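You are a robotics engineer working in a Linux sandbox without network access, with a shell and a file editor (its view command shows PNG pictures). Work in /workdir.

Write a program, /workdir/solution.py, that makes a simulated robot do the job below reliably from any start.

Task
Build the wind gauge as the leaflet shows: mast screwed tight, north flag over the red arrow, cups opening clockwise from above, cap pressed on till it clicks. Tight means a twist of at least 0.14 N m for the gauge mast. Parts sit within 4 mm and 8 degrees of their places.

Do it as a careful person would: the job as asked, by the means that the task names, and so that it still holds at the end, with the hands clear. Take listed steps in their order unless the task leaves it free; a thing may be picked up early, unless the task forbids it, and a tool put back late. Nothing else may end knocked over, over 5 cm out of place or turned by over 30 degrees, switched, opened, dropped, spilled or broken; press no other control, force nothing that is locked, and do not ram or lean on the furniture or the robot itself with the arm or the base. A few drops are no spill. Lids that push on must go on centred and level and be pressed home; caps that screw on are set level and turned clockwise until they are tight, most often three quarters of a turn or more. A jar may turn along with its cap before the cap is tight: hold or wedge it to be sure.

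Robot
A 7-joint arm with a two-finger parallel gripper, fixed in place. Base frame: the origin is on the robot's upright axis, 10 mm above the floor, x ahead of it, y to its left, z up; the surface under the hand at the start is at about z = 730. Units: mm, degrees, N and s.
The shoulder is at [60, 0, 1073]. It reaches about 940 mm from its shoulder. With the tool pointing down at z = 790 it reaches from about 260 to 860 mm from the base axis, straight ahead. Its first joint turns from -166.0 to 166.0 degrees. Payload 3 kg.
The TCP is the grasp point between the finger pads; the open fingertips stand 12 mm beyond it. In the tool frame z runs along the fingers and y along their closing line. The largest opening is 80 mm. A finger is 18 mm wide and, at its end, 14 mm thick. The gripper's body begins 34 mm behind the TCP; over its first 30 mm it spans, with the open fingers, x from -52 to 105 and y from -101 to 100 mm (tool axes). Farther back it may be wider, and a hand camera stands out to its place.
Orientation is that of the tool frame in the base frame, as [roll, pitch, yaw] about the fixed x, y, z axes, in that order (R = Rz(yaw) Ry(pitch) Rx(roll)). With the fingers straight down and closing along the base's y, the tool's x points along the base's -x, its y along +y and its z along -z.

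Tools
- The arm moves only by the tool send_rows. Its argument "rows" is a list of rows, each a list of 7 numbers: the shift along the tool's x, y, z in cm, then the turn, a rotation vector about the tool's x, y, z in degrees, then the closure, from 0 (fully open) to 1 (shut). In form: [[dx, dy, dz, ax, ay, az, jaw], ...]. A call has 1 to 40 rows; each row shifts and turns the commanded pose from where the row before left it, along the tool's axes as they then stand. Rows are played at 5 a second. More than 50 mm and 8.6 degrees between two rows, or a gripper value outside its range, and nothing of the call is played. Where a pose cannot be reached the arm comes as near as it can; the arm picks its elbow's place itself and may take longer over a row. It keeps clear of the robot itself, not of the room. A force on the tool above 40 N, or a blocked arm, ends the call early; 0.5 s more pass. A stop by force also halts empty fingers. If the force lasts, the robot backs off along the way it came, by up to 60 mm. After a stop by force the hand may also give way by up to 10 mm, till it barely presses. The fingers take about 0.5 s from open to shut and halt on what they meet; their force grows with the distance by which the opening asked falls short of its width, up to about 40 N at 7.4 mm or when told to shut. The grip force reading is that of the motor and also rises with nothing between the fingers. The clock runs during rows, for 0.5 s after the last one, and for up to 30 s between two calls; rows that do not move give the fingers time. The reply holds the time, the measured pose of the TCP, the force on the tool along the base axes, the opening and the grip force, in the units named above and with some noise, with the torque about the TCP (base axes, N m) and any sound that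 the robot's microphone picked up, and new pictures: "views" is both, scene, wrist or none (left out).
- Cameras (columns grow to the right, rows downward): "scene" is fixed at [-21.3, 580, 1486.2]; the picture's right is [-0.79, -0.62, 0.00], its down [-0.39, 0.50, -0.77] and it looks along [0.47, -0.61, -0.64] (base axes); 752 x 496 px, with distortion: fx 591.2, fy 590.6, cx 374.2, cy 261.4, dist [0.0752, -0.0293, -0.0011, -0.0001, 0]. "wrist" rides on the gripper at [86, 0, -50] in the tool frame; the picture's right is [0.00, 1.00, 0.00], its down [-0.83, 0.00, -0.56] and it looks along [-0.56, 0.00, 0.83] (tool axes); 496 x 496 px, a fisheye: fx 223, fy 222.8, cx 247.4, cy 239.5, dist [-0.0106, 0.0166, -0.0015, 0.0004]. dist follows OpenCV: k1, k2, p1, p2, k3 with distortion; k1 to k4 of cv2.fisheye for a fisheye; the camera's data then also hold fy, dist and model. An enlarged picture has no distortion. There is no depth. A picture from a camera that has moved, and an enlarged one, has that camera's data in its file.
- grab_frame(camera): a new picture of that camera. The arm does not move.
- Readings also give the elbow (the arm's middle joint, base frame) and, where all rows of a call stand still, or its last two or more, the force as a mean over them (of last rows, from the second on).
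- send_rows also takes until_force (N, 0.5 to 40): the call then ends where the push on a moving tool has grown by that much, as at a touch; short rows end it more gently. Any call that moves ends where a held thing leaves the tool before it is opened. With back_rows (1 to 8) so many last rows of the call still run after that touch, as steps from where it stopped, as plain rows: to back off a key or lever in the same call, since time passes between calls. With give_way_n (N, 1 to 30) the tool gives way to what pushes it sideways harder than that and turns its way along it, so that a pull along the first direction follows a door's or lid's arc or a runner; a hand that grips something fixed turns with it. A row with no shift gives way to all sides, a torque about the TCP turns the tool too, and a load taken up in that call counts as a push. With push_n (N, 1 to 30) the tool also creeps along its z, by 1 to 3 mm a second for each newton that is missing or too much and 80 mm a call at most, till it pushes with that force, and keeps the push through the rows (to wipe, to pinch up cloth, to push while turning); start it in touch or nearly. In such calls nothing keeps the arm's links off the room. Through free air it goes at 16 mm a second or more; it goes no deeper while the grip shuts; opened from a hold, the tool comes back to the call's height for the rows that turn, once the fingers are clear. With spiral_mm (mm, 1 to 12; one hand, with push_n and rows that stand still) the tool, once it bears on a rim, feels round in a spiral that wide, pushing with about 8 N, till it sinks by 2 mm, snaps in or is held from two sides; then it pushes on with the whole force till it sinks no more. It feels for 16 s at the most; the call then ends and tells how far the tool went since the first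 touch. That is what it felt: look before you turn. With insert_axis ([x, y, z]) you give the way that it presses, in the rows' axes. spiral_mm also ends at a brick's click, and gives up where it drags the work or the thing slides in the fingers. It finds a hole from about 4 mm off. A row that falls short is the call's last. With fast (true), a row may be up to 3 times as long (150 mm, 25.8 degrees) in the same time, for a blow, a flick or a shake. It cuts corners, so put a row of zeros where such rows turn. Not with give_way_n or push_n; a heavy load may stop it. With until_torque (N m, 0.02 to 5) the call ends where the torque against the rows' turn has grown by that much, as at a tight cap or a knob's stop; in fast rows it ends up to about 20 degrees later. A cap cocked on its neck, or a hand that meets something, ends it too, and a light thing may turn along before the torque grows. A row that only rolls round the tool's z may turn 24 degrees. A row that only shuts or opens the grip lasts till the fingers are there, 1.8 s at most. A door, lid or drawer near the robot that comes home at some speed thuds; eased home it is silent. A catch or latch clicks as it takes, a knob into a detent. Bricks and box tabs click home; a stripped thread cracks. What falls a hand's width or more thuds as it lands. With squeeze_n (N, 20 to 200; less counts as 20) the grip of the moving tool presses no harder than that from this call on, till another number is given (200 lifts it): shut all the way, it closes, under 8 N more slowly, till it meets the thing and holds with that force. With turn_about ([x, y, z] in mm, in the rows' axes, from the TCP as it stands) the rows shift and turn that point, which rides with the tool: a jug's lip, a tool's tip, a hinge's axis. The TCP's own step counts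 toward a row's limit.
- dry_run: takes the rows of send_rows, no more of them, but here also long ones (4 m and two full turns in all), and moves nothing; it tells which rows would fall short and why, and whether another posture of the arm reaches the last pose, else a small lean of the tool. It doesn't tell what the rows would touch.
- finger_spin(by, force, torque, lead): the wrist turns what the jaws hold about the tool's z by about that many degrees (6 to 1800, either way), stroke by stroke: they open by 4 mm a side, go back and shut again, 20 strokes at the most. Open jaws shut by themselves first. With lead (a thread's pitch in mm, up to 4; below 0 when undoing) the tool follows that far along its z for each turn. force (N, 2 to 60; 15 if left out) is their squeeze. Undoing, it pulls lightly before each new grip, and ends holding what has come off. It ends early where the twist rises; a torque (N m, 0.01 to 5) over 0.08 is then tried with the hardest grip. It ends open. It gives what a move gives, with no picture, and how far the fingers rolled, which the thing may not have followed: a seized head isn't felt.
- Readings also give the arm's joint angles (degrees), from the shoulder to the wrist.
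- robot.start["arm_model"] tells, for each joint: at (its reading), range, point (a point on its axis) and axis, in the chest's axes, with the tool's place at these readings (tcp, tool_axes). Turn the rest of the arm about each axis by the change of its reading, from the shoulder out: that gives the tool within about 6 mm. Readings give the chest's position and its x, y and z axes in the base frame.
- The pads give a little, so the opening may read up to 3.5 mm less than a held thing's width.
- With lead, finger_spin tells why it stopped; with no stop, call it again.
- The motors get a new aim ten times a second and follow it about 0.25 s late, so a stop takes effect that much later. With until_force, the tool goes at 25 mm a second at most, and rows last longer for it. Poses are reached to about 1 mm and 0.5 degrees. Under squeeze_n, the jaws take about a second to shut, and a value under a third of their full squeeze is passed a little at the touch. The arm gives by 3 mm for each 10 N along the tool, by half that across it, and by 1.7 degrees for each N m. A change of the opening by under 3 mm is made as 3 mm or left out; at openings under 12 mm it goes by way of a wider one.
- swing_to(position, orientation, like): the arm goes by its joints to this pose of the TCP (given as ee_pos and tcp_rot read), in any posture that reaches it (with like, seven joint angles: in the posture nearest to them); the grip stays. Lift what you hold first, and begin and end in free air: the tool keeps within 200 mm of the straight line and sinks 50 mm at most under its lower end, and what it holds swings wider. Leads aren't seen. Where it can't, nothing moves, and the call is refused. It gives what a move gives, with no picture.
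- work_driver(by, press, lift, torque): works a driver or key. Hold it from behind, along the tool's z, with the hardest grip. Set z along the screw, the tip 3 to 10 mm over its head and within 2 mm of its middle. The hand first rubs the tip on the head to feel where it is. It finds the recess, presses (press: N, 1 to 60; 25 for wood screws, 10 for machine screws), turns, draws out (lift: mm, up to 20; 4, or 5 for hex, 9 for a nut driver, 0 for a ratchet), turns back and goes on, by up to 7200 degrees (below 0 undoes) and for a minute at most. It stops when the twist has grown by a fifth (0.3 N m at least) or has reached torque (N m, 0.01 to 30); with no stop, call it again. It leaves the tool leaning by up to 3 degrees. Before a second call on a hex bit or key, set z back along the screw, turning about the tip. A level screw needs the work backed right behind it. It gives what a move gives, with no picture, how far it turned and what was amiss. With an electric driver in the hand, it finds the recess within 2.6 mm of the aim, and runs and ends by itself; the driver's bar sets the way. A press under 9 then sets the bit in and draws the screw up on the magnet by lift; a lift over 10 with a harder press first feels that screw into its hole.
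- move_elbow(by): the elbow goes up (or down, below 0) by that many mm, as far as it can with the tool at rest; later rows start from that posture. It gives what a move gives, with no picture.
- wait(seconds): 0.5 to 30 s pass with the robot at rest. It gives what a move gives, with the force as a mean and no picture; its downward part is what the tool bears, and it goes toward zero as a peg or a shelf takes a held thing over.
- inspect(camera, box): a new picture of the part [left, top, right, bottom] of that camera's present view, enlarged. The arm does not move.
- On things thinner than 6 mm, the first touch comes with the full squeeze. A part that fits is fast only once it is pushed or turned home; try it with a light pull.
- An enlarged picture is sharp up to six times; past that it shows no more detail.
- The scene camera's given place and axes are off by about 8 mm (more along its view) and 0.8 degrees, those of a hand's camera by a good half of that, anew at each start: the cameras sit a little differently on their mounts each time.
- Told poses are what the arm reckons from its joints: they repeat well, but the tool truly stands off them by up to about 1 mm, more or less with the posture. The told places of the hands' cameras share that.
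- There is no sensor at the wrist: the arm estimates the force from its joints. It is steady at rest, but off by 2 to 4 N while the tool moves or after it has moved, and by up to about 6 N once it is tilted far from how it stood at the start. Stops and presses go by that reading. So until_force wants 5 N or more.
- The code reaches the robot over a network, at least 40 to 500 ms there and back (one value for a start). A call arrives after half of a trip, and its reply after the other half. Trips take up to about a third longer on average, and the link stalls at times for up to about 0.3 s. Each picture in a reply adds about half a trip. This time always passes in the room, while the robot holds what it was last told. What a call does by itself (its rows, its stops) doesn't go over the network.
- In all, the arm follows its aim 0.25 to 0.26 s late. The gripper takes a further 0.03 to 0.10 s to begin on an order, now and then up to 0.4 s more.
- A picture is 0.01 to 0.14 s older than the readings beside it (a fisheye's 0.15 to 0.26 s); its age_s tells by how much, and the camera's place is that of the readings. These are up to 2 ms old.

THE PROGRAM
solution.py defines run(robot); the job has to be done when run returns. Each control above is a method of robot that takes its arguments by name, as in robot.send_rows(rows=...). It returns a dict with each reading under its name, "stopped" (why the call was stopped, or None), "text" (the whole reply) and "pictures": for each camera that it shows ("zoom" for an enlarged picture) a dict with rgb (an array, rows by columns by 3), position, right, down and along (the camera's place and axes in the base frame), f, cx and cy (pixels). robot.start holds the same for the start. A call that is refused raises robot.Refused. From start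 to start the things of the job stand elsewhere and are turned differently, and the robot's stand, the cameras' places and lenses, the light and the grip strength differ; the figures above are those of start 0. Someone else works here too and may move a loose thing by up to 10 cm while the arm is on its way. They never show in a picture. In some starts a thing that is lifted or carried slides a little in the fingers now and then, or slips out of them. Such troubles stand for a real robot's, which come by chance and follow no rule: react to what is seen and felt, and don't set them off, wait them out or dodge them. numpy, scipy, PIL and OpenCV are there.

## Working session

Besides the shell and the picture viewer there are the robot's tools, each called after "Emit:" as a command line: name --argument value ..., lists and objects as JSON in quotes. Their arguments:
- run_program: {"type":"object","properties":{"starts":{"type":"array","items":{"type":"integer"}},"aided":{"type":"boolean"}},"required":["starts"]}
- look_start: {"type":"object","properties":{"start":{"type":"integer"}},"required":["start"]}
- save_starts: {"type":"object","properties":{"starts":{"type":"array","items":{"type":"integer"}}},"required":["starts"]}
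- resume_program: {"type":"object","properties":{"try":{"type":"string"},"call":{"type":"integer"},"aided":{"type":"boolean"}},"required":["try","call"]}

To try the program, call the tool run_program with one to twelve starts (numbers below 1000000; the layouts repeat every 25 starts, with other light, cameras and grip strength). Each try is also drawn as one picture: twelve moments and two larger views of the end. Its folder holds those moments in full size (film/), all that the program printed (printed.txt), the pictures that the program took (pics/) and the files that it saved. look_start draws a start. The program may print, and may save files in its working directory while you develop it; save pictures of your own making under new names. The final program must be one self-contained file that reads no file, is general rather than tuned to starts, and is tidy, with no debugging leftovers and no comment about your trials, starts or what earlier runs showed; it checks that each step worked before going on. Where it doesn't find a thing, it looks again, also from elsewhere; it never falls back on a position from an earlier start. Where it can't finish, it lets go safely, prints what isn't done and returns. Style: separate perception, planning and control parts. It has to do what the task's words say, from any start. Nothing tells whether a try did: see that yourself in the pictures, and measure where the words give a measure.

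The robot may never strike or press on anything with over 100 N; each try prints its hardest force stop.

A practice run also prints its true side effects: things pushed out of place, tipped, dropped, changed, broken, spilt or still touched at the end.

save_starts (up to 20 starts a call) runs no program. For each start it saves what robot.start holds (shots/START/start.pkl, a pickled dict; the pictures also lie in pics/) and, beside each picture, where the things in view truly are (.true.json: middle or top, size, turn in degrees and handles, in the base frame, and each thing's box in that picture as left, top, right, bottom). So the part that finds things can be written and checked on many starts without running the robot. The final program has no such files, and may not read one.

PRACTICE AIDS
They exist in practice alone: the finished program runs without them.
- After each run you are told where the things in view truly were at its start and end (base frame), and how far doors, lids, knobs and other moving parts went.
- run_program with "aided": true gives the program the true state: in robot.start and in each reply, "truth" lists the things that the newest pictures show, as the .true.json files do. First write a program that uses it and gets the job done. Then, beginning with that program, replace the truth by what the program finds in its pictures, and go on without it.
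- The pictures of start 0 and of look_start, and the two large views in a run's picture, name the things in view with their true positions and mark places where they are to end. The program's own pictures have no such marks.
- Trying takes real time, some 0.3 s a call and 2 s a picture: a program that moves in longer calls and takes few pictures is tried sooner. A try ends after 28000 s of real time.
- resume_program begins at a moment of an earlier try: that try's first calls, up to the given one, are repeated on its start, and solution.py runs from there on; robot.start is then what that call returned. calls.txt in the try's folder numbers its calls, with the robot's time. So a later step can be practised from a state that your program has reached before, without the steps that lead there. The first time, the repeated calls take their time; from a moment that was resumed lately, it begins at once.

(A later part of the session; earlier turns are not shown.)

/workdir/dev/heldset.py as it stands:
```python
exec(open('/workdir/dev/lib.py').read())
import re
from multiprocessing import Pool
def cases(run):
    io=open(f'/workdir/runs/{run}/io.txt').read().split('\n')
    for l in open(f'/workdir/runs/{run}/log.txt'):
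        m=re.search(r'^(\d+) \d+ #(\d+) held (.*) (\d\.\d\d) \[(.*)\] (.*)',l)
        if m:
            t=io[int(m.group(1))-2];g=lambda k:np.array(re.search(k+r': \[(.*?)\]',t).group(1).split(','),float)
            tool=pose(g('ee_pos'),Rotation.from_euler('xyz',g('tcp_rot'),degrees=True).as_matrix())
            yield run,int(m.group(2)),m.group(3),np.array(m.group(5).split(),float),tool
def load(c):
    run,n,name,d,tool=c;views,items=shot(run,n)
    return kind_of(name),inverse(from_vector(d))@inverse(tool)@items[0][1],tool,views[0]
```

View /workdir/pics/a.png

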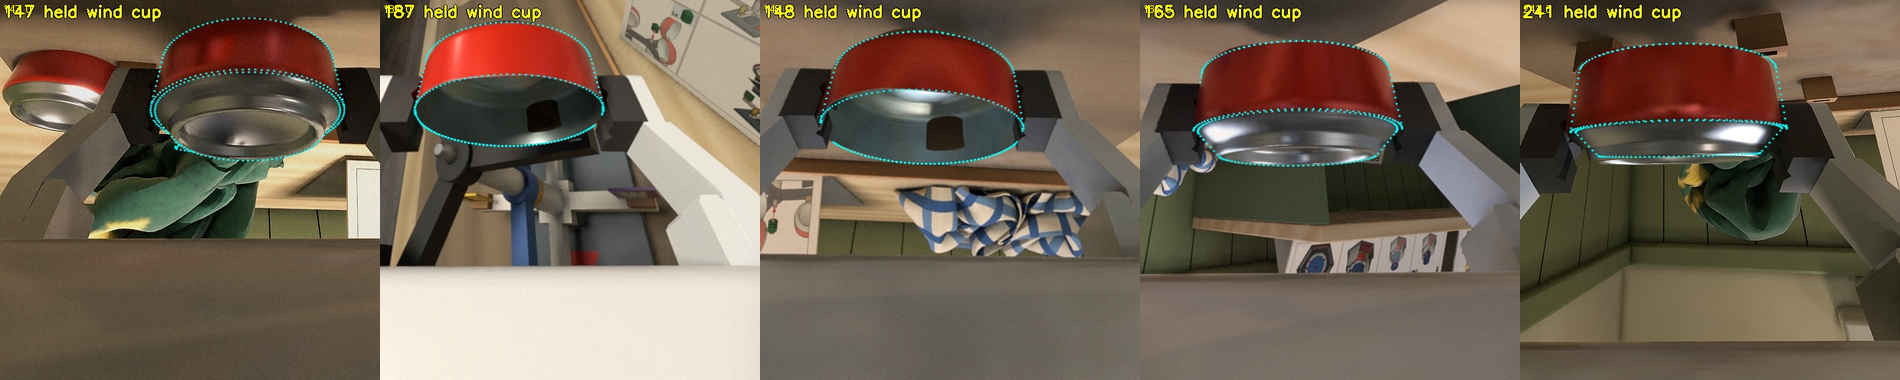

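```bash
cd /workdir && wc -l src/*.py && cat src/36_locate.py
```

```text
   245 src/10_geometry.py
   206 src/20_kit.py
   226 src/30_views.py
   262 src/32_search.py
    34 src/34_calibrate.py
   142 src/36_locate.py
   106 src/40_arm.py
   166 src/42_world.py
   442 src/44_planner.py
    99 src/46_leaflet.py
   162 src/50_control.py
   289 src/52_scout.py
   298 src/54_handler.py
   144 src/60_job.py
  2821 total


LIKELY, SURE, CERTAIN = 0.3, 0.5, 0.57


def levelled(kind, T, views):
    """(Support, pose) with the part set flat, where it is nearly so and the views bear that out as well."""
    middle = apply(T, kind.shape.middle)
    views = showing(views, middle)[:3]
    score = support(kind.shape, T, views)
    if not kind.period and abs(T[2, 2]) < 0.7:
        T = T @ turn("z", heading(T[2, :2]) - 90)
    if kind.period == 180 and T[2, 1] < -0.5:
        T = T @ turn("z", 180)
    up = max((T[:3, :3] @ rest[2, :3] for rest in kind.rests + kind.falls), key=lambda v: v[2])
    tilt = angle_between(up, UP)
    stands_on_tenon = kind.has_tenon and T[2, 2] > 0.7
    if np.radians(tilt) * kind.shape.radius < 5 and not stands_on_tenon:
        flat = from_vector(np.r_[middle, unit(np.cross(up, UP)) * tilt]) @ shift(*-middle) @ T
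        flat = fit_pose(kind.shape, flat, views, (2, 1.2, 0.7), LEVEL)
        flat_score = support(kind.shape, flat, views)
        if flat_score > score - 0.03:
            return flat_score, flat
    return score, T


def homes(kind, base):
    """The poses in which the tray's fittings hold a part of this kind."""
    if kind is MAST:
        return [base @ MAST_RING]
    if kind in (TAIL, POINTER):
        return [base @ holder @ shift(z=ARM_HEIGHT) @ turn("z", yaw) for holder in HOLDERS for yaw in (0, 180)]
    return []


def polished(kind, T, views):
    """The best of the fits that begin a little off this pose."""
    middle = apply(T, kind.shape.middle)
    jolts = np.random.default_rng(0).normal(0, (2, 2, 4, 2, 2, 160 / kind.shape.radius), (10, 6))
    return max((refine(kind.shape, shift(*middle) @ from_vector(jolt) @ shift(*-middle) @ T, views) for jolt in jolts),
               key=lambda fit: fit[0])


def spins(kind, T):
    """A cup's round body fits at any turn about its axis, so for a cup these turns are tried as well."""
    return [T @ CUP_AXIS @ turn("z", angle) @ inverse(CUP_AXIS) for angle in range(-24, 25, 3)] if kind is CUP else []


def locate(kind, views, guesses, spots, reach, likelihood):
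    """The best (support, pose) for a part: at one of the guessed poses, or else near one of the spots."""
    def guessed():
        tried = [refine(kind.shape, T, views) for T in guesses]
        return [right_side_up(fit, views) if kind is CUP else fit for fit in tried]

    def best_polished():
        return [polished(kind, T, views) for score, T in fits[:4] if score > LIKELY - 0.05]

    fits = []
    for stage in (guessed, functools.partial(search, kind, views, spots, reach), best_polished,
                  functools.partial(search, kind, views, spots, reach, unusual=True), best_polished):
        weighed = [(score * likelihood(T), T) for score, T in stage()]
        fits = sorted(fits + [fit for fit in weighed if fit[0] > 0], key=lambda fit: -fit[0])
        if fits and fits[0][0] > CERTAIN:
            break
    if not fits:
        return 0.0, None
    _, T = max((refine(kind.shape, P, views) for P in spins(kind, fits[0][1])), key=lambda fit: fit[0], default=fits[0])
    return levelled(kind, T, views)


def locate_standing(kind, T, views):
    """The best (support, pose) for a thing that stands flat on the tray, near this pose."""
    template = Template(kind.shape)
    starts = [T] + [template.slid(T @ turn("z", yaw), view, 15)[1] for view in views for yaw in (-6, -3, 0, 3, 6)]
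    poses = [fit_pose(kind.shape, P, views, (2.5, 1.5, 1.0, 0.7), (5, 5, 0.5, 0.01, 0.01, 3)) for P in starts]
    return max(((support(kind.shape, P, views), P) for P in poses), key=lambda fit: fit[0])


def locate_seated(kind, T, views, rises):
    """The best (support, pose) for a part that should sit at this pose. It may stand higher by a rise, or have spun."""
    freedom = (0.7, 0.7, 0.7, 2, 2, 10) if kind in SPINNERS else (1, 1, 1, 1, 1, 1.5)

    def fitted(start):
        P = fit_pose(kind.shape, start, views, (3, 2, 1.2, 0.7), freedom, pose(start[:3, 3]))
        return support(kind.shape, P, views), P

    expected = fitted(T)
    if expected[0] > 0.7:
        return expected
    template = Template(kind.shape)
    starts = [T @ shift(z=rise) for rise in rises] + [template.slid(T, view, 5)[1] for view in views]
    if kind in SPINNERS:
        starts += [T @ turn("z", wrap(yaw, kind.period)) for yaw in range(0, kind.period, 4)]
    other = max(map(fitted, starts), key=lambda fit: fit[0], default=expected)
    return other if other[0] > max(1.1 * expected[0] + 0.05, LIKELY + 0.1) else expected


def locate_below(kind, T, view):
    """The best (support, pose) for a part that lies within a few mm of this pose."""
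    starts = [shift(x, y) @ T for x, y in itertools.product((0, -1.6, 1.6), repeat=2)]
    poses = [fit_pose(kind.shape, P, [view], (2, 1.2, 0.7), (1.5, 1.5, 0.3, 0.5, 0.5, 2)) for P in starts]
    return max(((support(kind.shape, P, [view]), P) for P in poses), key=lambda fit: fit[0] - 0.02 * gap(fit[1], T)[0])


def locate_leaflet(view, base):
    """The pose of the leaflet, which stands behind the tray, or None."""
    template = Template(LEAFLET.shape)
    guesses = [template.slid(base @ shift(0, y, TABLE_LEVEL) @ turn("z", yaw), view, 70)
               for y in range(150, 300, 15) for yaw in range(-30, 31)]
    poses = [fit_pose(LEAFLET.shape, T, [view], (12, 8, 4, 2), (30, 30, 0.01, 0.01, 0.01, 10))
             for _, T in distinct(guesses, LEAFLET.shape, 8, 8)]
    T = max(poses, key=lambda P: edge_support(LEAFLET.shape, P, [view]))
    return T if edge_support(LEAFLET.shape, T, [view]) > 0.4 else None


def locate_held(kind, held, tool, view):
    """The best (support, pose in the tool frame) for a held part, which may have slid or swung between the pads.

    A pose that shows less of the part is easier to bear out, so it counts for less.
    """
    down = -tool[:3, :3].T @ way_out(tool)

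    def fitted(T, reach, freedom):
        T = fit_pose(kind.shape, tool @ T, [view], (reach, 0.6 * reach, 0.7, 0.5), freedom, tool)
        return support(kind.shape, T, [view]), inverse(tool) @ T

    def oddness(T):
        change = to_vector(T @ inverse(held))
        slide = max(change[:3] @ down, 0)
        return 0.003 * slide + 0.012 * np.linalg.norm(change[:3] - slide * down) + 0.006 * abs(change[4])

    def likeliest():
        extents = np.array([edge_evidence(kind.shape, tool @ T, view)[0] + 1 for _, T in fits])
        merits = np.array([score - LIKELY for score, _ in fits]) * np.sqrt(extents / extents.max()) - [oddness(T) for _, T in fits]
        return fits[0] if merits[0] > merits.max() - 0.03 else fits[merits.argmax()]

    fits = [fitted(held, 1.8, (0.7, 0.7, 0.7, 1.5, 1, 1.5))]
    if fits[0][0] < 0.8:
        slips = itertools.product((0, 2, 5, 8, 11, 14), (0, -4, 4, -10, 10, -18, 18, -30, 30))
        fits += [fitted(shift(*down * slide) @ turn("y", swing) @ held, 3.0, (3, 0.7, 3, 2, 8, 5)) for slide, swing in slips]
        fits += [fitted(T, 2.0, (1, 0.7, 1, 2, 2, 2)) for T in spins(kind, held) + spins(kind, likeliest()[1])]
    return likeliest()
```

```bash
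cd /workdir && cat src/20_kit.py && cat dev/heldtest4.py
```

```text
# =============================================================================
# The kit: shapes of the parts, and the ways in which they rest and are held
# =============================================================================
# Heights are counted from the tray, on the mast's axis.

BOSS_TOP, SQUARE_TOP, STUD_TOP = 50.2, 64.0, 74.1
ARM_HEIGHT, HUB_HEIGHT, TENON = 14.0, 18.0, 13.1
MAST_FOOT, MAST_LENGTH = 47.0, 164.4
THREAD_LENGTH, THREAD_PITCH = 5.0, 1.25
BEARING_HEIGHT, SLEEVE_HEIGHT, CAP_HEIGHT = 10.0, 58.0, 20.0
CUP_RADIUS, CUP_CENTRE = 29.0, 38.0
BEARING_LEVEL = SQUARE_TOP + MAST_FOOT
BOOM_LEVEL = BEARING_LEVEL + BEARING_HEIGHT
SLEEVE_LEVEL = BOOM_LEVEL + HUB_HEIGHT
ROTOR_LEVEL = SLEEVE_LEVEL + SLEEVE_HEIGHT
MAST_TOP = SQUARE_TOP + MAST_LENGTH
CAP_LEVEL = MAST_TOP - 9.4
CROSS_REACH, BOOM_REACH, ROTOR_REACH = 75.0, 65.0, 70.0
CUP_AXIS = shift(z=CUP_CENTRE) @ turn("x", -90)
ARROW = Mark([(62.15, 0, 14.5), (29.9, 20.1, 14.5), (29.9, -20.1, 14.5)], UP, "red", depth=2.0)
LIGHT_SQUEEZE, FULL_SQUEEZE = 20.0, 200.0
# The snug twist marks the end of the mast's thread. With the tightening squeeze the pads slip
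# on its foot at about 0.2 N m, which is tight and does the thread no harm.
SNUG_TWIST, TIGHTENING_SQUEEZE = 0.085, 30.0


def span(width):
    return -width / 2, width / 2


def base_shape():
    return Shape([box(span(129.35), span(129.35), (0.2, 13.4), "slate"),
                  lathe([(15, 13.4), (15, BOSS_TOP)]),
                  box(span(15.6), span(15.6), (BOSS_TOP, SQUARE_TOP)),
                  lathe([(3.95, SQUARE_TOP), (3.95, STUD_TOP - 1.5), (3, STUD_TOP)])], [ARROW], 2.0)


def spoke_turns(count):
    return [turn("z", 360 * k / count) for k in range(count)]


def spoked_shape(count, slot_radius, hub, hole, paint):
    """A hub with arms that each end in a slot."""
    arm = box((9, slot_radius + 9), span(12.1), (0, ARM_HEIGHT), paint)
    marks = [Mark(hole(hub.corners[:, 2].max()), UP), Mark(hole(0), -UP)]
    for T in spoke_turns(count):
        marks += [Mark(rectangle(10.45, 4.45, z, slot_radius), normal).moved(T)
                  for z, normal in ((ARM_HEIGHT, UP), (0, -UP))]
    return Shape([hub] + [arm.moved(T) for T in spoke_turns(count)], marks, 2.0)


def spinner_shape(count, slot_radius, paint):
    return spoked_shape(count, slot_radius, lathe([(12, 0), (12, HUB_HEIGHT)], paint), lambda z: circle(4.2, z), paint)


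def tube_shape(radius, height, paint):
    marks = [Mark(circle(4.25, height), UP), Mark(circle(4.25, 0), -UP)]
    return Shape([lathe([(radius - 0.5, 0), (radius, 0.5), (radius, height - 0.5), (radius - 0.5, height)], paint)], marks, 1.5)


def footed_shape(solids, marks=()):
    """A part on a wooden foot, whose tenon points down from the origin."""
    tenon = Solid(rectangle(10.1, 4, 0) + rectangle(10.1, 4, 3 - TENON) + rectangle(7.7, 1.6, -TENON), "wood")
    return Shape([box(span(19.8), span(11.5), (0, 9.8), "wood"), tenon, *solids], marks, 1.5)


def flag_shape(paint):
    letter = [(x, 0, z) for x, z in ((-8, 13), (8, 13), (8, 35), (-8, 35))]
    return footed_shape([box(span(32), span(1.6), (8, 40), paint)], [Mark(letter, (0, 1, 0), outlined=False, depth=1.0)])


def cup_shape():
    """The cup opens toward -y."""
    return footed_shape([lathe([(CUP_RADIUS, -9.6), (CUP_RADIUS, 6.1)], "red", 40).moved(CUP_AXIS),
                         lathe([(CUP_RADIUS - 1.2, 6.1), (21.5, 11.6)], "steel", 40).moved(CUP_AXIS),
                         lathe([(CUP_RADIUS - 0.3, -9.7), (CUP_RADIUS - 0.3, -9.0)], "steel", 40).moved(CUP_AXIS)])


@dataclass
class Hold:
    """Two opposite sides of a part that the pads can take.

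    The pads close along the frame's y. In its x-z plane, patch is where they may
    touch, and each anchor is a place for their middle: (x, z, cost).
    A rough hold has no patch: the part settles between the pads as it will.
    """
    frame: np.ndarray
    width: float
    patch: np.ndarray = None
    anchors: list = ()
    squeeze: float = FULL_SQUEEZE

    @property
    def is_rough(self):
        return self.patch is None


def patch(xs, zs):
    return np.array(list(itertools.product(*(np.arange(low, high + 0.01, 0.5 if xs[0] == xs[1] else 2) for low, high in (xs, zs)))))


def arm_holds(count, length):
    anchors = [(x, 7, 0.5) for x in np.linspace(28, length - 9, 4)]
    return [Hold(T, 12.0, patch((16, length), (0, ARM_HEIGHT)), anchors) for T in spoke_turns(count)]


def round_holds(radius, heights, anchors, frame=np.eye(4)):
    return [Hold(frame @ turn("z", angle), 2 * radius, patch((0, 0), heights), [(0, z, cost) for z, cost in anchors])
            for angle in range(0, 180, 15)]


def foot_holds():
    return [Hold(turn("z", 90), 20.0, patch((-5, 5), (0, 8)), [(0, -2.5, 1.0)]),
            Hold(turn("z", 90), 10.0, patch((-2, 2), (-10, 0)), [(0, -10.5, 2.0)])]


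@dataclass(eq=False)
class Kind:
    """A kind of part.

    It looks the same after a turn of period degrees about its z; 0 stands for round.
    rests are the ways in which it usually lies, falls those after a tumble.
    Let go in one of its teeters, it drops back into its rest.
    """
    name: str
    shape: Shape
    period: float
    holds: list = ()
    rests: tuple = (np.eye(4),)
    falls: tuple = ()
    teeters: tuple = ()

    def twins(self, step=30):
        """The turns that leave the part looking the same."""
        return [turn("z", angle) for angle in np.arange(0, 360, self.period or step)]

    @property
    def has_tenon(self):
        return self.shape.low[2] < -1


def flag_kind(name, paint):
    edges = Hold(turn("z", 90), 32.0, patch((0, 0), (8, 40)), [(0, z, 0.5) for z in (13, 18, 24, 30, 35)], LIGHT_SQUEEZE)
    faces = Hold(np.eye(4), 1.6, patch((-16, 16), (12, 40)), [(0, 30, 0)])
    return Kind(name + " flag", flag_shape(paint), 180, [edges, faces, *foot_holds()], (turn("x", 100), np.eye(4)))


def vane_kind(name, outline, paint, anchors):
    faces = Hold(np.eye(4), 1.6, patch((-8, 22), (14, 32)), anchors)
    beside_sheet = [(side * x, z, 1.0) for side in (1, -1) for x in (10.5, 12, 13.5) for z in (8, 10.5, 13)]
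    half_foot = Hold(turn("z", 90), 20.0, patch((-5, 5), (1, 9)), beside_sheet)
    return Kind(name, footed_shape([sheet(outline, 1.6, paint)]), 360, [faces, half_foot, *foot_holds()],
                falls=(turn("x", 97), turn("x", -97)))


ON_SIDE, UPSIDE_DOWN = turn("x", 90), turn("x", 180)
BASE = Kind("base", base_shape(), 360)
CROSS = Kind("compass cross",
             spoked_shape(4, CROSS_REACH, box(span(30), span(30), (0, ARM_HEIGHT), "white"),
                          lambda z: rectangle(16.6, 16.6, z), "white"), 90,
             [Hold(turn("z", angle), 42.4, patch((0, 0), (0, ARM_HEIGHT)), [(0, 7, 0)]) for angle in (45, 135)]
             + arm_holds(4, CROSS_REACH + 9))
BOOM = Kind("vane boom", spinner_shape(2, BOOM_REACH, "blue"), 180, arm_holds(2, BOOM_REACH + 9), falls=(UPSIDE_DOWN,))
ROTOR = Kind("three-armed rotor", spinner_shape(3, ROTOR_REACH, "black"), 120, arm_holds(3, ROTOR_REACH + 9),
             falls=(UPSIDE_DOWN,))
BEARING = Kind("brass bearing", tube_shape(11, BEARING_HEIGHT, "brass"), 0,
               round_holds(11, (0, BEARING_HEIGHT), [(5, 0)]), falls=(ON_SIDE,))
SLEEVE = Kind("spacer sleeve", tube_shape(8, SLEEVE_HEIGHT, "pale"), 0,
              round_holds(8, (0, SLEEVE_HEIGHT), [(57, 0), (50, 0)]), falls=(ON_SIDE,))
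CAP = Kind("mast cap",
           Shape([lathe([(8.5, 0), (9, 0.5), (9, 16), (5, CAP_HEIGHT)], "green")], [Mark(circle(4.1, 0), -UP)], 1.5), 0,
           round_holds(9, (0, 16), [(10, 0), (15, 0), (18, 0)]), falls=(ON_SIDE, UPSIDE_DOWN),
           teeters=tuple(shift(z=3) @ turn(axis, angle) for axis in "xy" for angle in (-20, 20)))
MAST = Kind("gauge mast", Shape([lathe([(10, 0), (10, MAST_FOOT)], sides=12),
                                 lathe([(4, MAST_FOOT), (4, MAST_LENGTH - 3), (2.7, MAST_LENGTH)])], spacing=2.0), 0,
            round_holds(4, (MAST_FOOT, MAST_LENGTH - 3), [(MAST_LENGTH - 20, 0), (MAST_FOOT + 15, 1.5)]),
            falls=(turn("x", 93),))
TAIL = vane_kind("vane tail", [(-12, 8), (45, 8), (55, 50), (15, 50), (-12, 22)], "orange", [(11, 23, 0)])
POINTER = vane_kind("vane pointer", [(-10, 6), (40, 24), (-10, 42)], "black", [(1, 24, 0)])
FLAGS = [flag_kind(*pair) for pair in (("north", "red"), ("east", "yellow"), ("south", "green"), ("west", "purple"))]
NORTH, EAST, SOUTH, WEST = FLAGS
CUP = Kind("wind cup", cup_shape(), 360,
           round_holds(CUP_RADIUS, (-9.6, 6.1), [(-2, 0)], CUP_AXIS) + foot_holds(), (ON_SIDE, turn("x", -90), np.eye(4)))
SPINNERS = (BOOM, ROTOR)
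KINDS = [CROSS, BOOM, ROTOR, MAST, TAIL, POINTER, CUP, CUP, CUP, *FLAGS, SLEEVE, CAP, BEARING]

# The tray that carries the base, in the base's frame: x is north, the rim is on the side of +y.
TABLE_LEVEL, TRAY_FRONT = -9.0, -210.0
HOLDERS = ([shift(165 + 72 * k, -45) for k in range(4)] + [shift(180 + 95 * k, 55) for k in range(3)]
           + [shift(210, -144), shift(330, -144)])
HOLDER = Kind("holder", Shape([box(span(18), span(12), (0, ARM_HEIGHT))], [Mark(rectangle(10.45, 4.45, ARM_HEIGHT), UP)], 1.5), 180)
MAST_RING = shift(100, -150)
FITTINGS = [(Shape([box(span(109), (114, 120), (0, 12))], spacing=3.0), shift(109 * (k - 3.5))) for k in range(8)]
FITTINGS += [(Shape([lathe([(3, 0), (3, 20)], sides=8)], spacing=2.0), shift(-160, -105)),
             (Shape([lathe([(18, 0), (18, 20.5)], sides=16)], spacing=2.0), MAST_RING)]
GROUND = [box(span(872), (TRAY_FRONT, 120), (-60, 0)), box(span(1200), (-255, 600), (-90, TABLE_LEVEL))]
# Beyond the bench's end and behind the work there are other things, which the hand stays away from.
KEEP_OUT = [box((600, 900), (-900, 900), (-100, 900)), box(span(1300), (215, 700), (-100, 45)),
            box((270, 430), (180, 700), (-100, 45))]
LEAFLET = Kind("leaflet", Shape([box(span(420), (0, 1), (0, 302), "white").moved(turn("x", -29))], spacing=6.0), 360)
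LEAFLET_BULK = Shape([Solid([(x, y, z) for x in span(424) for y, z in ((-2, -2), (146, 266), (250, -2))])], spacing=6.0)
LEAFLET_NEAREST = shift(0, 125, TABLE_LEVEL)
# Loose parts may be anywhere in this layer, so the hand only moves slowly in it.
CLUTTER = box(span(1200), (-255, 600), (-90, 55))
exec(open('/workdir/dev/heldset.py').read())
def one(c):
    kind,held,tool,view=load(c);s,T=locate_held(kind,held,tool,view);tip=(0,0,kind.shape.low[2])
    return c,s,to_vector(T@inverse(held)),np.linalg.norm(apply(T,tip)-apply(from_vector(c[3])@held,tip))
if __name__=='__main__':
    cs=[c for r in sorted(glob.glob('/workdir/runs/%s_start*'%sys.argv[1])) for c in cases(os.path.basename(r)) if sys.argv[2] in c[2]]
    with Pool(2) as p: res=p.map(one,cs,4)
    last=None
    for c,s,d,e in res:
        if e>1.2 and not (last and last[0]==c[0] and c[1]-last[1]<8): print(c[0][-2:],c[1],'%.2f'%s,d.round(1),round(e,1));last=c
    print(len(res),np.percentile([r[1] for r in res],(0,5,25,50)))
```

```bash
cd /workdir && cat src/30_views.py && cat dev/heldset.py
```

```text
# =============================================================================
# Perception: views and the fitting of shapes to their edges
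# =============================================================================

def camera_pose(picture):
    return pose(picture["position"], np.c_[picture["right"], picture["down"], picture["along"]])


def lens_pixels(lens, points):
    """Where points in the camera's frame fall in its whole, distorted picture."""
    x, y, z = np.atleast_2d(points).T
    k = np.r_[lens.get("dist", ()), np.zeros(5)]
    if lens.get("model") == "fisheye":
        r = np.maximum(np.hypot(x, y), 1e-9)
        a = np.arctan2(r, z)
        scale = a * (1 + k[0] * a ** 2 + k[1] * a ** 4 + k[2] * a ** 6 + k[3] * a ** 8) / r
    else:
        z = np.maximum(z, 1.0)
        r2 = np.minimum((x * x + y * y) / z ** 2, 1.0)
        scale = (1 + k[0] * r2 + k[1] * r2 ** 2 + k[4] * r2 ** 3) / z
    return np.c_[x * scale * lens["f"] + lens["cx"], y * scale * lens.get("fy", lens["f"]) + lens["cy"]]


class View:
    """An enlarged picture, which has no distortion, and the pose of its camera."""

    def __init__(self, picture, camera):
        self.rgb = picture["rgb"]
        self.f = picture["f"]
        self.centre = np.array([picture["cx"], picture["cy"]])
        self.size = np.array(self.rgb.shape[1::-1])
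        self.told = camera_pose(picture)
        self.camera = camera
        self.blockers = []
        self.tone = cv2.GaussianBlur(np.sqrt(self.rgb.astype(np.float32) + 12) * 16, (0, 0), 0.9)
        self._clues, self._erased = None, 0

    def paints(self):
        return paint_maps(self.rgb)

    def clues(self, point):
        """The coarse maps, at the scale that suits the first point asked about."""
        if self._clues is None:
            self._clues = Clues(self, point)
        for shape, T in self.blockers[self._erased:]:
            for solid in shape.solids if shape is not BASE.shape else ():
                self._clues.erase(self.project(apply(T, solid.corners)))
        self._erased = len(self.blockers)
        return self._clues

    def account_for(self, shape, T):
        """Notes a known thing: it hides what is behind it, and no other part is sought in it."""
        middle = apply(T, shape.middle)
        if self.contains(self.project(middle), -1.3 * shape.radius * self.pixels_per_mm(middle)):
            self.blockers.append((shape, T))

    @property
    def eye(self):
        return self.camera[:3, 3]

    def local(self, points):
        return (points - self.eye) @ self.camera[:3, :3]

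    def project(self, points):
        local = self.local(np.asarray(points, float))
        return local[..., :2] / np.maximum(local[..., 2:], 1.0) * self.f + self.centre

    def rays(self, pixels):
        flat = (np.asarray(pixels, float) - self.centre) / self.f
        return unit(np.concatenate([flat, np.ones_like(flat[..., :1])], axis=-1) @ self.camera[:3, :3].T)

    def on_level(self, pixels, z):
        rays = self.rays(pixels)
        return self.eye + rays * (z - self.eye[2]) / np.minimum(rays[..., 2:], -1e-3)

    def contains(self, pixels, border=2):
        return np.all((pixels >= border) & (pixels < self.size - 1 - border), axis=-1)

    def pixels_per_mm(self, point):
        return self.f / max(self.local(point)[2], 1.0)

    def hidden(self, points):
        hidden = np.zeros(len(points), bool)
        for shape, T in self.blockers:
            back = inverse(T)
            hidden |= shape.hides(apply(back, self.eye), apply(back, points))
        return hidden


def sample(image, pixels):
    """The image's values between its pixels, for an n x m x 2 array of places."""
    return cv2.remap(image, pixels.astype(np.float32), None, cv2.INTER_LINEAR, borderMode=cv2.BORDER_REPLICATE)


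def visible_edges(shape, T, view):
    """The indices of the shape's edge samples that the view shows."""
    eye = apply(inverse(T), view.eye)
    sight = eye - shape.edge
    left = np.einsum("nd,nd->n", sight, shape.edge_left) > 0
    right = np.einsum("nd,nd->n", sight, shape.edge_right) > 0
    index = np.flatnonzero((left ^ right) | (left & shape.edge_sharp))
    index = index[view.contains(view.project(apply(T, shape.edge[index])))]
    index = index[~shape.hides(eye, shape.edge[index])]
    return index[~view.hidden(apply(T, shape.edge[index]))]


def visible_skin(shape, T, view):
    """The indices of the shape's skin samples that the view shows."""
    eye = apply(inverse(T), view.eye)
    index = np.flatnonzero(np.einsum("nd,nd->n", unit(eye - shape.skin), shape.skin_normal) > 0.25)
    index = index[view.contains(view.project(apply(T, shape.skin[index])))]
    index = index[~shape.hides(eye, shape.skin[index])]
    return index[~view.hidden(apply(T, shape.skin[index]))]


def edge_pixels(shape, T, view, index):
    """The pixels of these edge samples and the unit normals of their edges in the picture."""
    points = apply(T, shape.edge[index])
    pixels = view.project(points)
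    along = unit(view.project(points + 0.1 * shape.edge_along[index] @ T[:3, :3].T) - pixels)
    return pixels, along[:, ::-1] * (1, -1)


@dataclass
class EdgeMatch:
    """Edge samples of a shape and the picture's edges found next to them."""
    view: View
    index: np.ndarray
    points: np.ndarray
    normals: np.ndarray
    targets: np.ndarray
    weights: np.ndarray
    scale: float

    def misses(self, T):
        """How far each sample lies from its edge, in pixels."""
        return np.sum(self.view.project(apply(T, self.points)) * self.normals, axis=1) - self.targets


def match_edges(shape, T, view, reach, index=None):
    """Looks up to reach mm to both sides of each visible edge for a step in colour."""
    index = visible_edges(shape, T, view) if index is None else index
    scale = view.pixels_per_mm(apply(T, shape.middle))
    if len(index) == 0:
        return EdgeMatch(view, index, np.zeros((0, 3)), np.zeros((0, 2)), np.zeros(0), np.zeros(0), scale)
    pixels, normals = edge_pixels(shape, T, view, index)
    span = int(np.clip(np.ceil(reach * scale), 2, 40))
    steps = np.arange(-span - 2, span + 3)
    line = pixels[:, None] + steps[:, None] * normals[:, None]
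    side = 1.5 * (normals[:, ::-1] * (1, -1))[:, None]
    before, middle, after = (sample(view.tone, line + k * side) for k in (-1, 0, 1))
    profile = (before + middle + after) / 3
    across = np.linalg.norm(profile[:, 2:] - profile[:, :-2], axis=2) / 2
    lengthwise = np.linalg.norm(after - before, axis=2)[:, 2:-2] / 3
    low, peak, high = across[:, :-2], across[:, 1:-1], across[:, 2:]
    strength = np.where((peak >= low) & (peak > high), np.maximum(peak - lengthwise - 1.0, 0), 0)
    merit = strength / (strength + 5.0) * np.exp(-0.7 * (steps[2:-2] / span) ** 2)
    row, best = np.arange(len(index)), merit.argmax(axis=1)
    low, peak, high, strength = (a[row, best] for a in (low, peak, high, strength))
    offsets = steps[2:-2][best] + np.clip(0.5 * (high - low) / np.maximum(2 * peak - low - high, 1e-6), -1, 1)
    targets = np.sum(pixels * normals, axis=1) + offsets
    return EdgeMatch(view, index, shape.edge[index], normals, targets, strength / (strength + 2.0), scale)


FREE = (30, 30, 30, 40, 40, 40)
LEVEL = (30, 30, 30, 0.01, 0.01, 40)
ARM_ERROR = (0.6, 0.6, 0.6, 0.01, 0.01, 0.01)
VIEW_TRUST = 100.0


def edge_evidence(shape, T, view):
    """The extent of the shape's visible edges in the picture, and the share of it that the picture shows."""
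    match = match_edges(shape, T, view, 0.7)
    if len(match.index) < 12:
        return 0.0, 0.0
    pixels = view.project(apply(T, match.points))
    lengths = 1 / np.maximum(1 - cdist(pixels, pixels) / (2.5 * match.scale), 0).sum(axis=1)
    shown = np.minimum(1.5 * match.weights, 1) * np.exp(-0.5 * (match.misses(T) / max(1.0, 0.35 * match.scale)) ** 2)
    return lengths.sum(), np.average(shown, weights=lengths)


def edge_support(shape, T, views):
    """The share of the shape's visible edges that the views show at this pose, give or take the arm's own error."""
    found = [edge_evidence(shape, fit_pose(shape, T, [view], (1.2,), ARM_ERROR) if len(views) > 1 else T, view) for view in views]
    return float(np.mean([share for extent, share in found if extent] or 0.0))


def fit_pose(shape, T, views, reaches=(3, 2, 1.2, 0.7), freedom=FREE, frame=None):
    """Moves the pose until the shape's edges lie on those of the views.

    freedom tells how far the pose may be off along and about the axes of frame,
    which by default are the base's axes through the shape's middle. The errors
    of a view's edges go together, so each view counts the same however many it has.
    """
    frame = pose(apply(T, shape.middle)) if frame is None else frame
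    start = inverse(frame) @ T
    prior = np.diag(1 / np.square(freedom, dtype=float))
    change = np.zeros(6)
    for reach in reaches:
        matches = [m for m in (match_edges(shape, T, view, reach) for view in views) if len(m.index)]
        for narrowing in (0.7, 0.45, 0.3):
            normal, gradient = prior.copy(), prior @ change
            for match in matches:
                misses = match.misses(T)
                slopes = _slopes(match, T, frame, change[:3])
                width = max(0.7, narrowing * reach * match.scale)
                trust = VIEW_TRUST / (len(misses) + 30) / match.scale ** 2
                weights = trust * match.weights / (1 + (misses / width) ** 2) ** 2
                normal += slopes.T @ (slopes * weights[:, None])
                gradient += slopes.T @ (weights * misses)
            change -= np.linalg.solve(normal + np.eye(6) * 2e-3, gradient)
            T = frame @ from_vector(change) @ start
    return T


def _slopes(match, T, frame, pivot):
    """How each miss grows with shifts along and turns about the frame's axes."""
    view, points = match.view, apply(T, match.points)
    local = view.local(points)
    depth = local[:, 2:]
    slope = np.c_[match.normals, -np.sum(match.normals * local[:, :2] / depth, axis=1)] * view.f / depth
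    slope = slope @ view.camera[:3, :3].T @ frame[:3, :3]
    return np.c_[slope, np.radians(np.cross(apply(inverse(frame), points) - pivot, slope))]
exec(open('/workdir/dev/lib.py').read())
import re
from multiprocessing import Pool
def cases(run):
    io=open(f'/workdir/runs/{run}/io.txt').read().split('\n')
    for l in open(f'/workdir/runs/{run}/log.txt'):
        m=re.search(r'^(\d+) \d+ #(\d+) held (.*) (\d\.\d\d) \[(.*)\] (.*)',l)
        if m:
            t=io[int(m.group(1))-2];g=lambda k:np.array(re.search(k+r': \[(.*?)\]',t).group(1).split(','),float)
            tool=pose(g('ee_pos'),Rotation.from_euler('xyz',g('tcp_rot'),degrees=True).as_matrix())
            yield run,int(m.group(2)),m.group(3),np.array(m.group(5).split(),float),tool
def load(c):
    run,n,name,d,tool=c;views,items=shot(run,n)
    return kind_of(name),inverse(from_vector(d))@inverse(tool)@items[0][1],tool,views[0]
```

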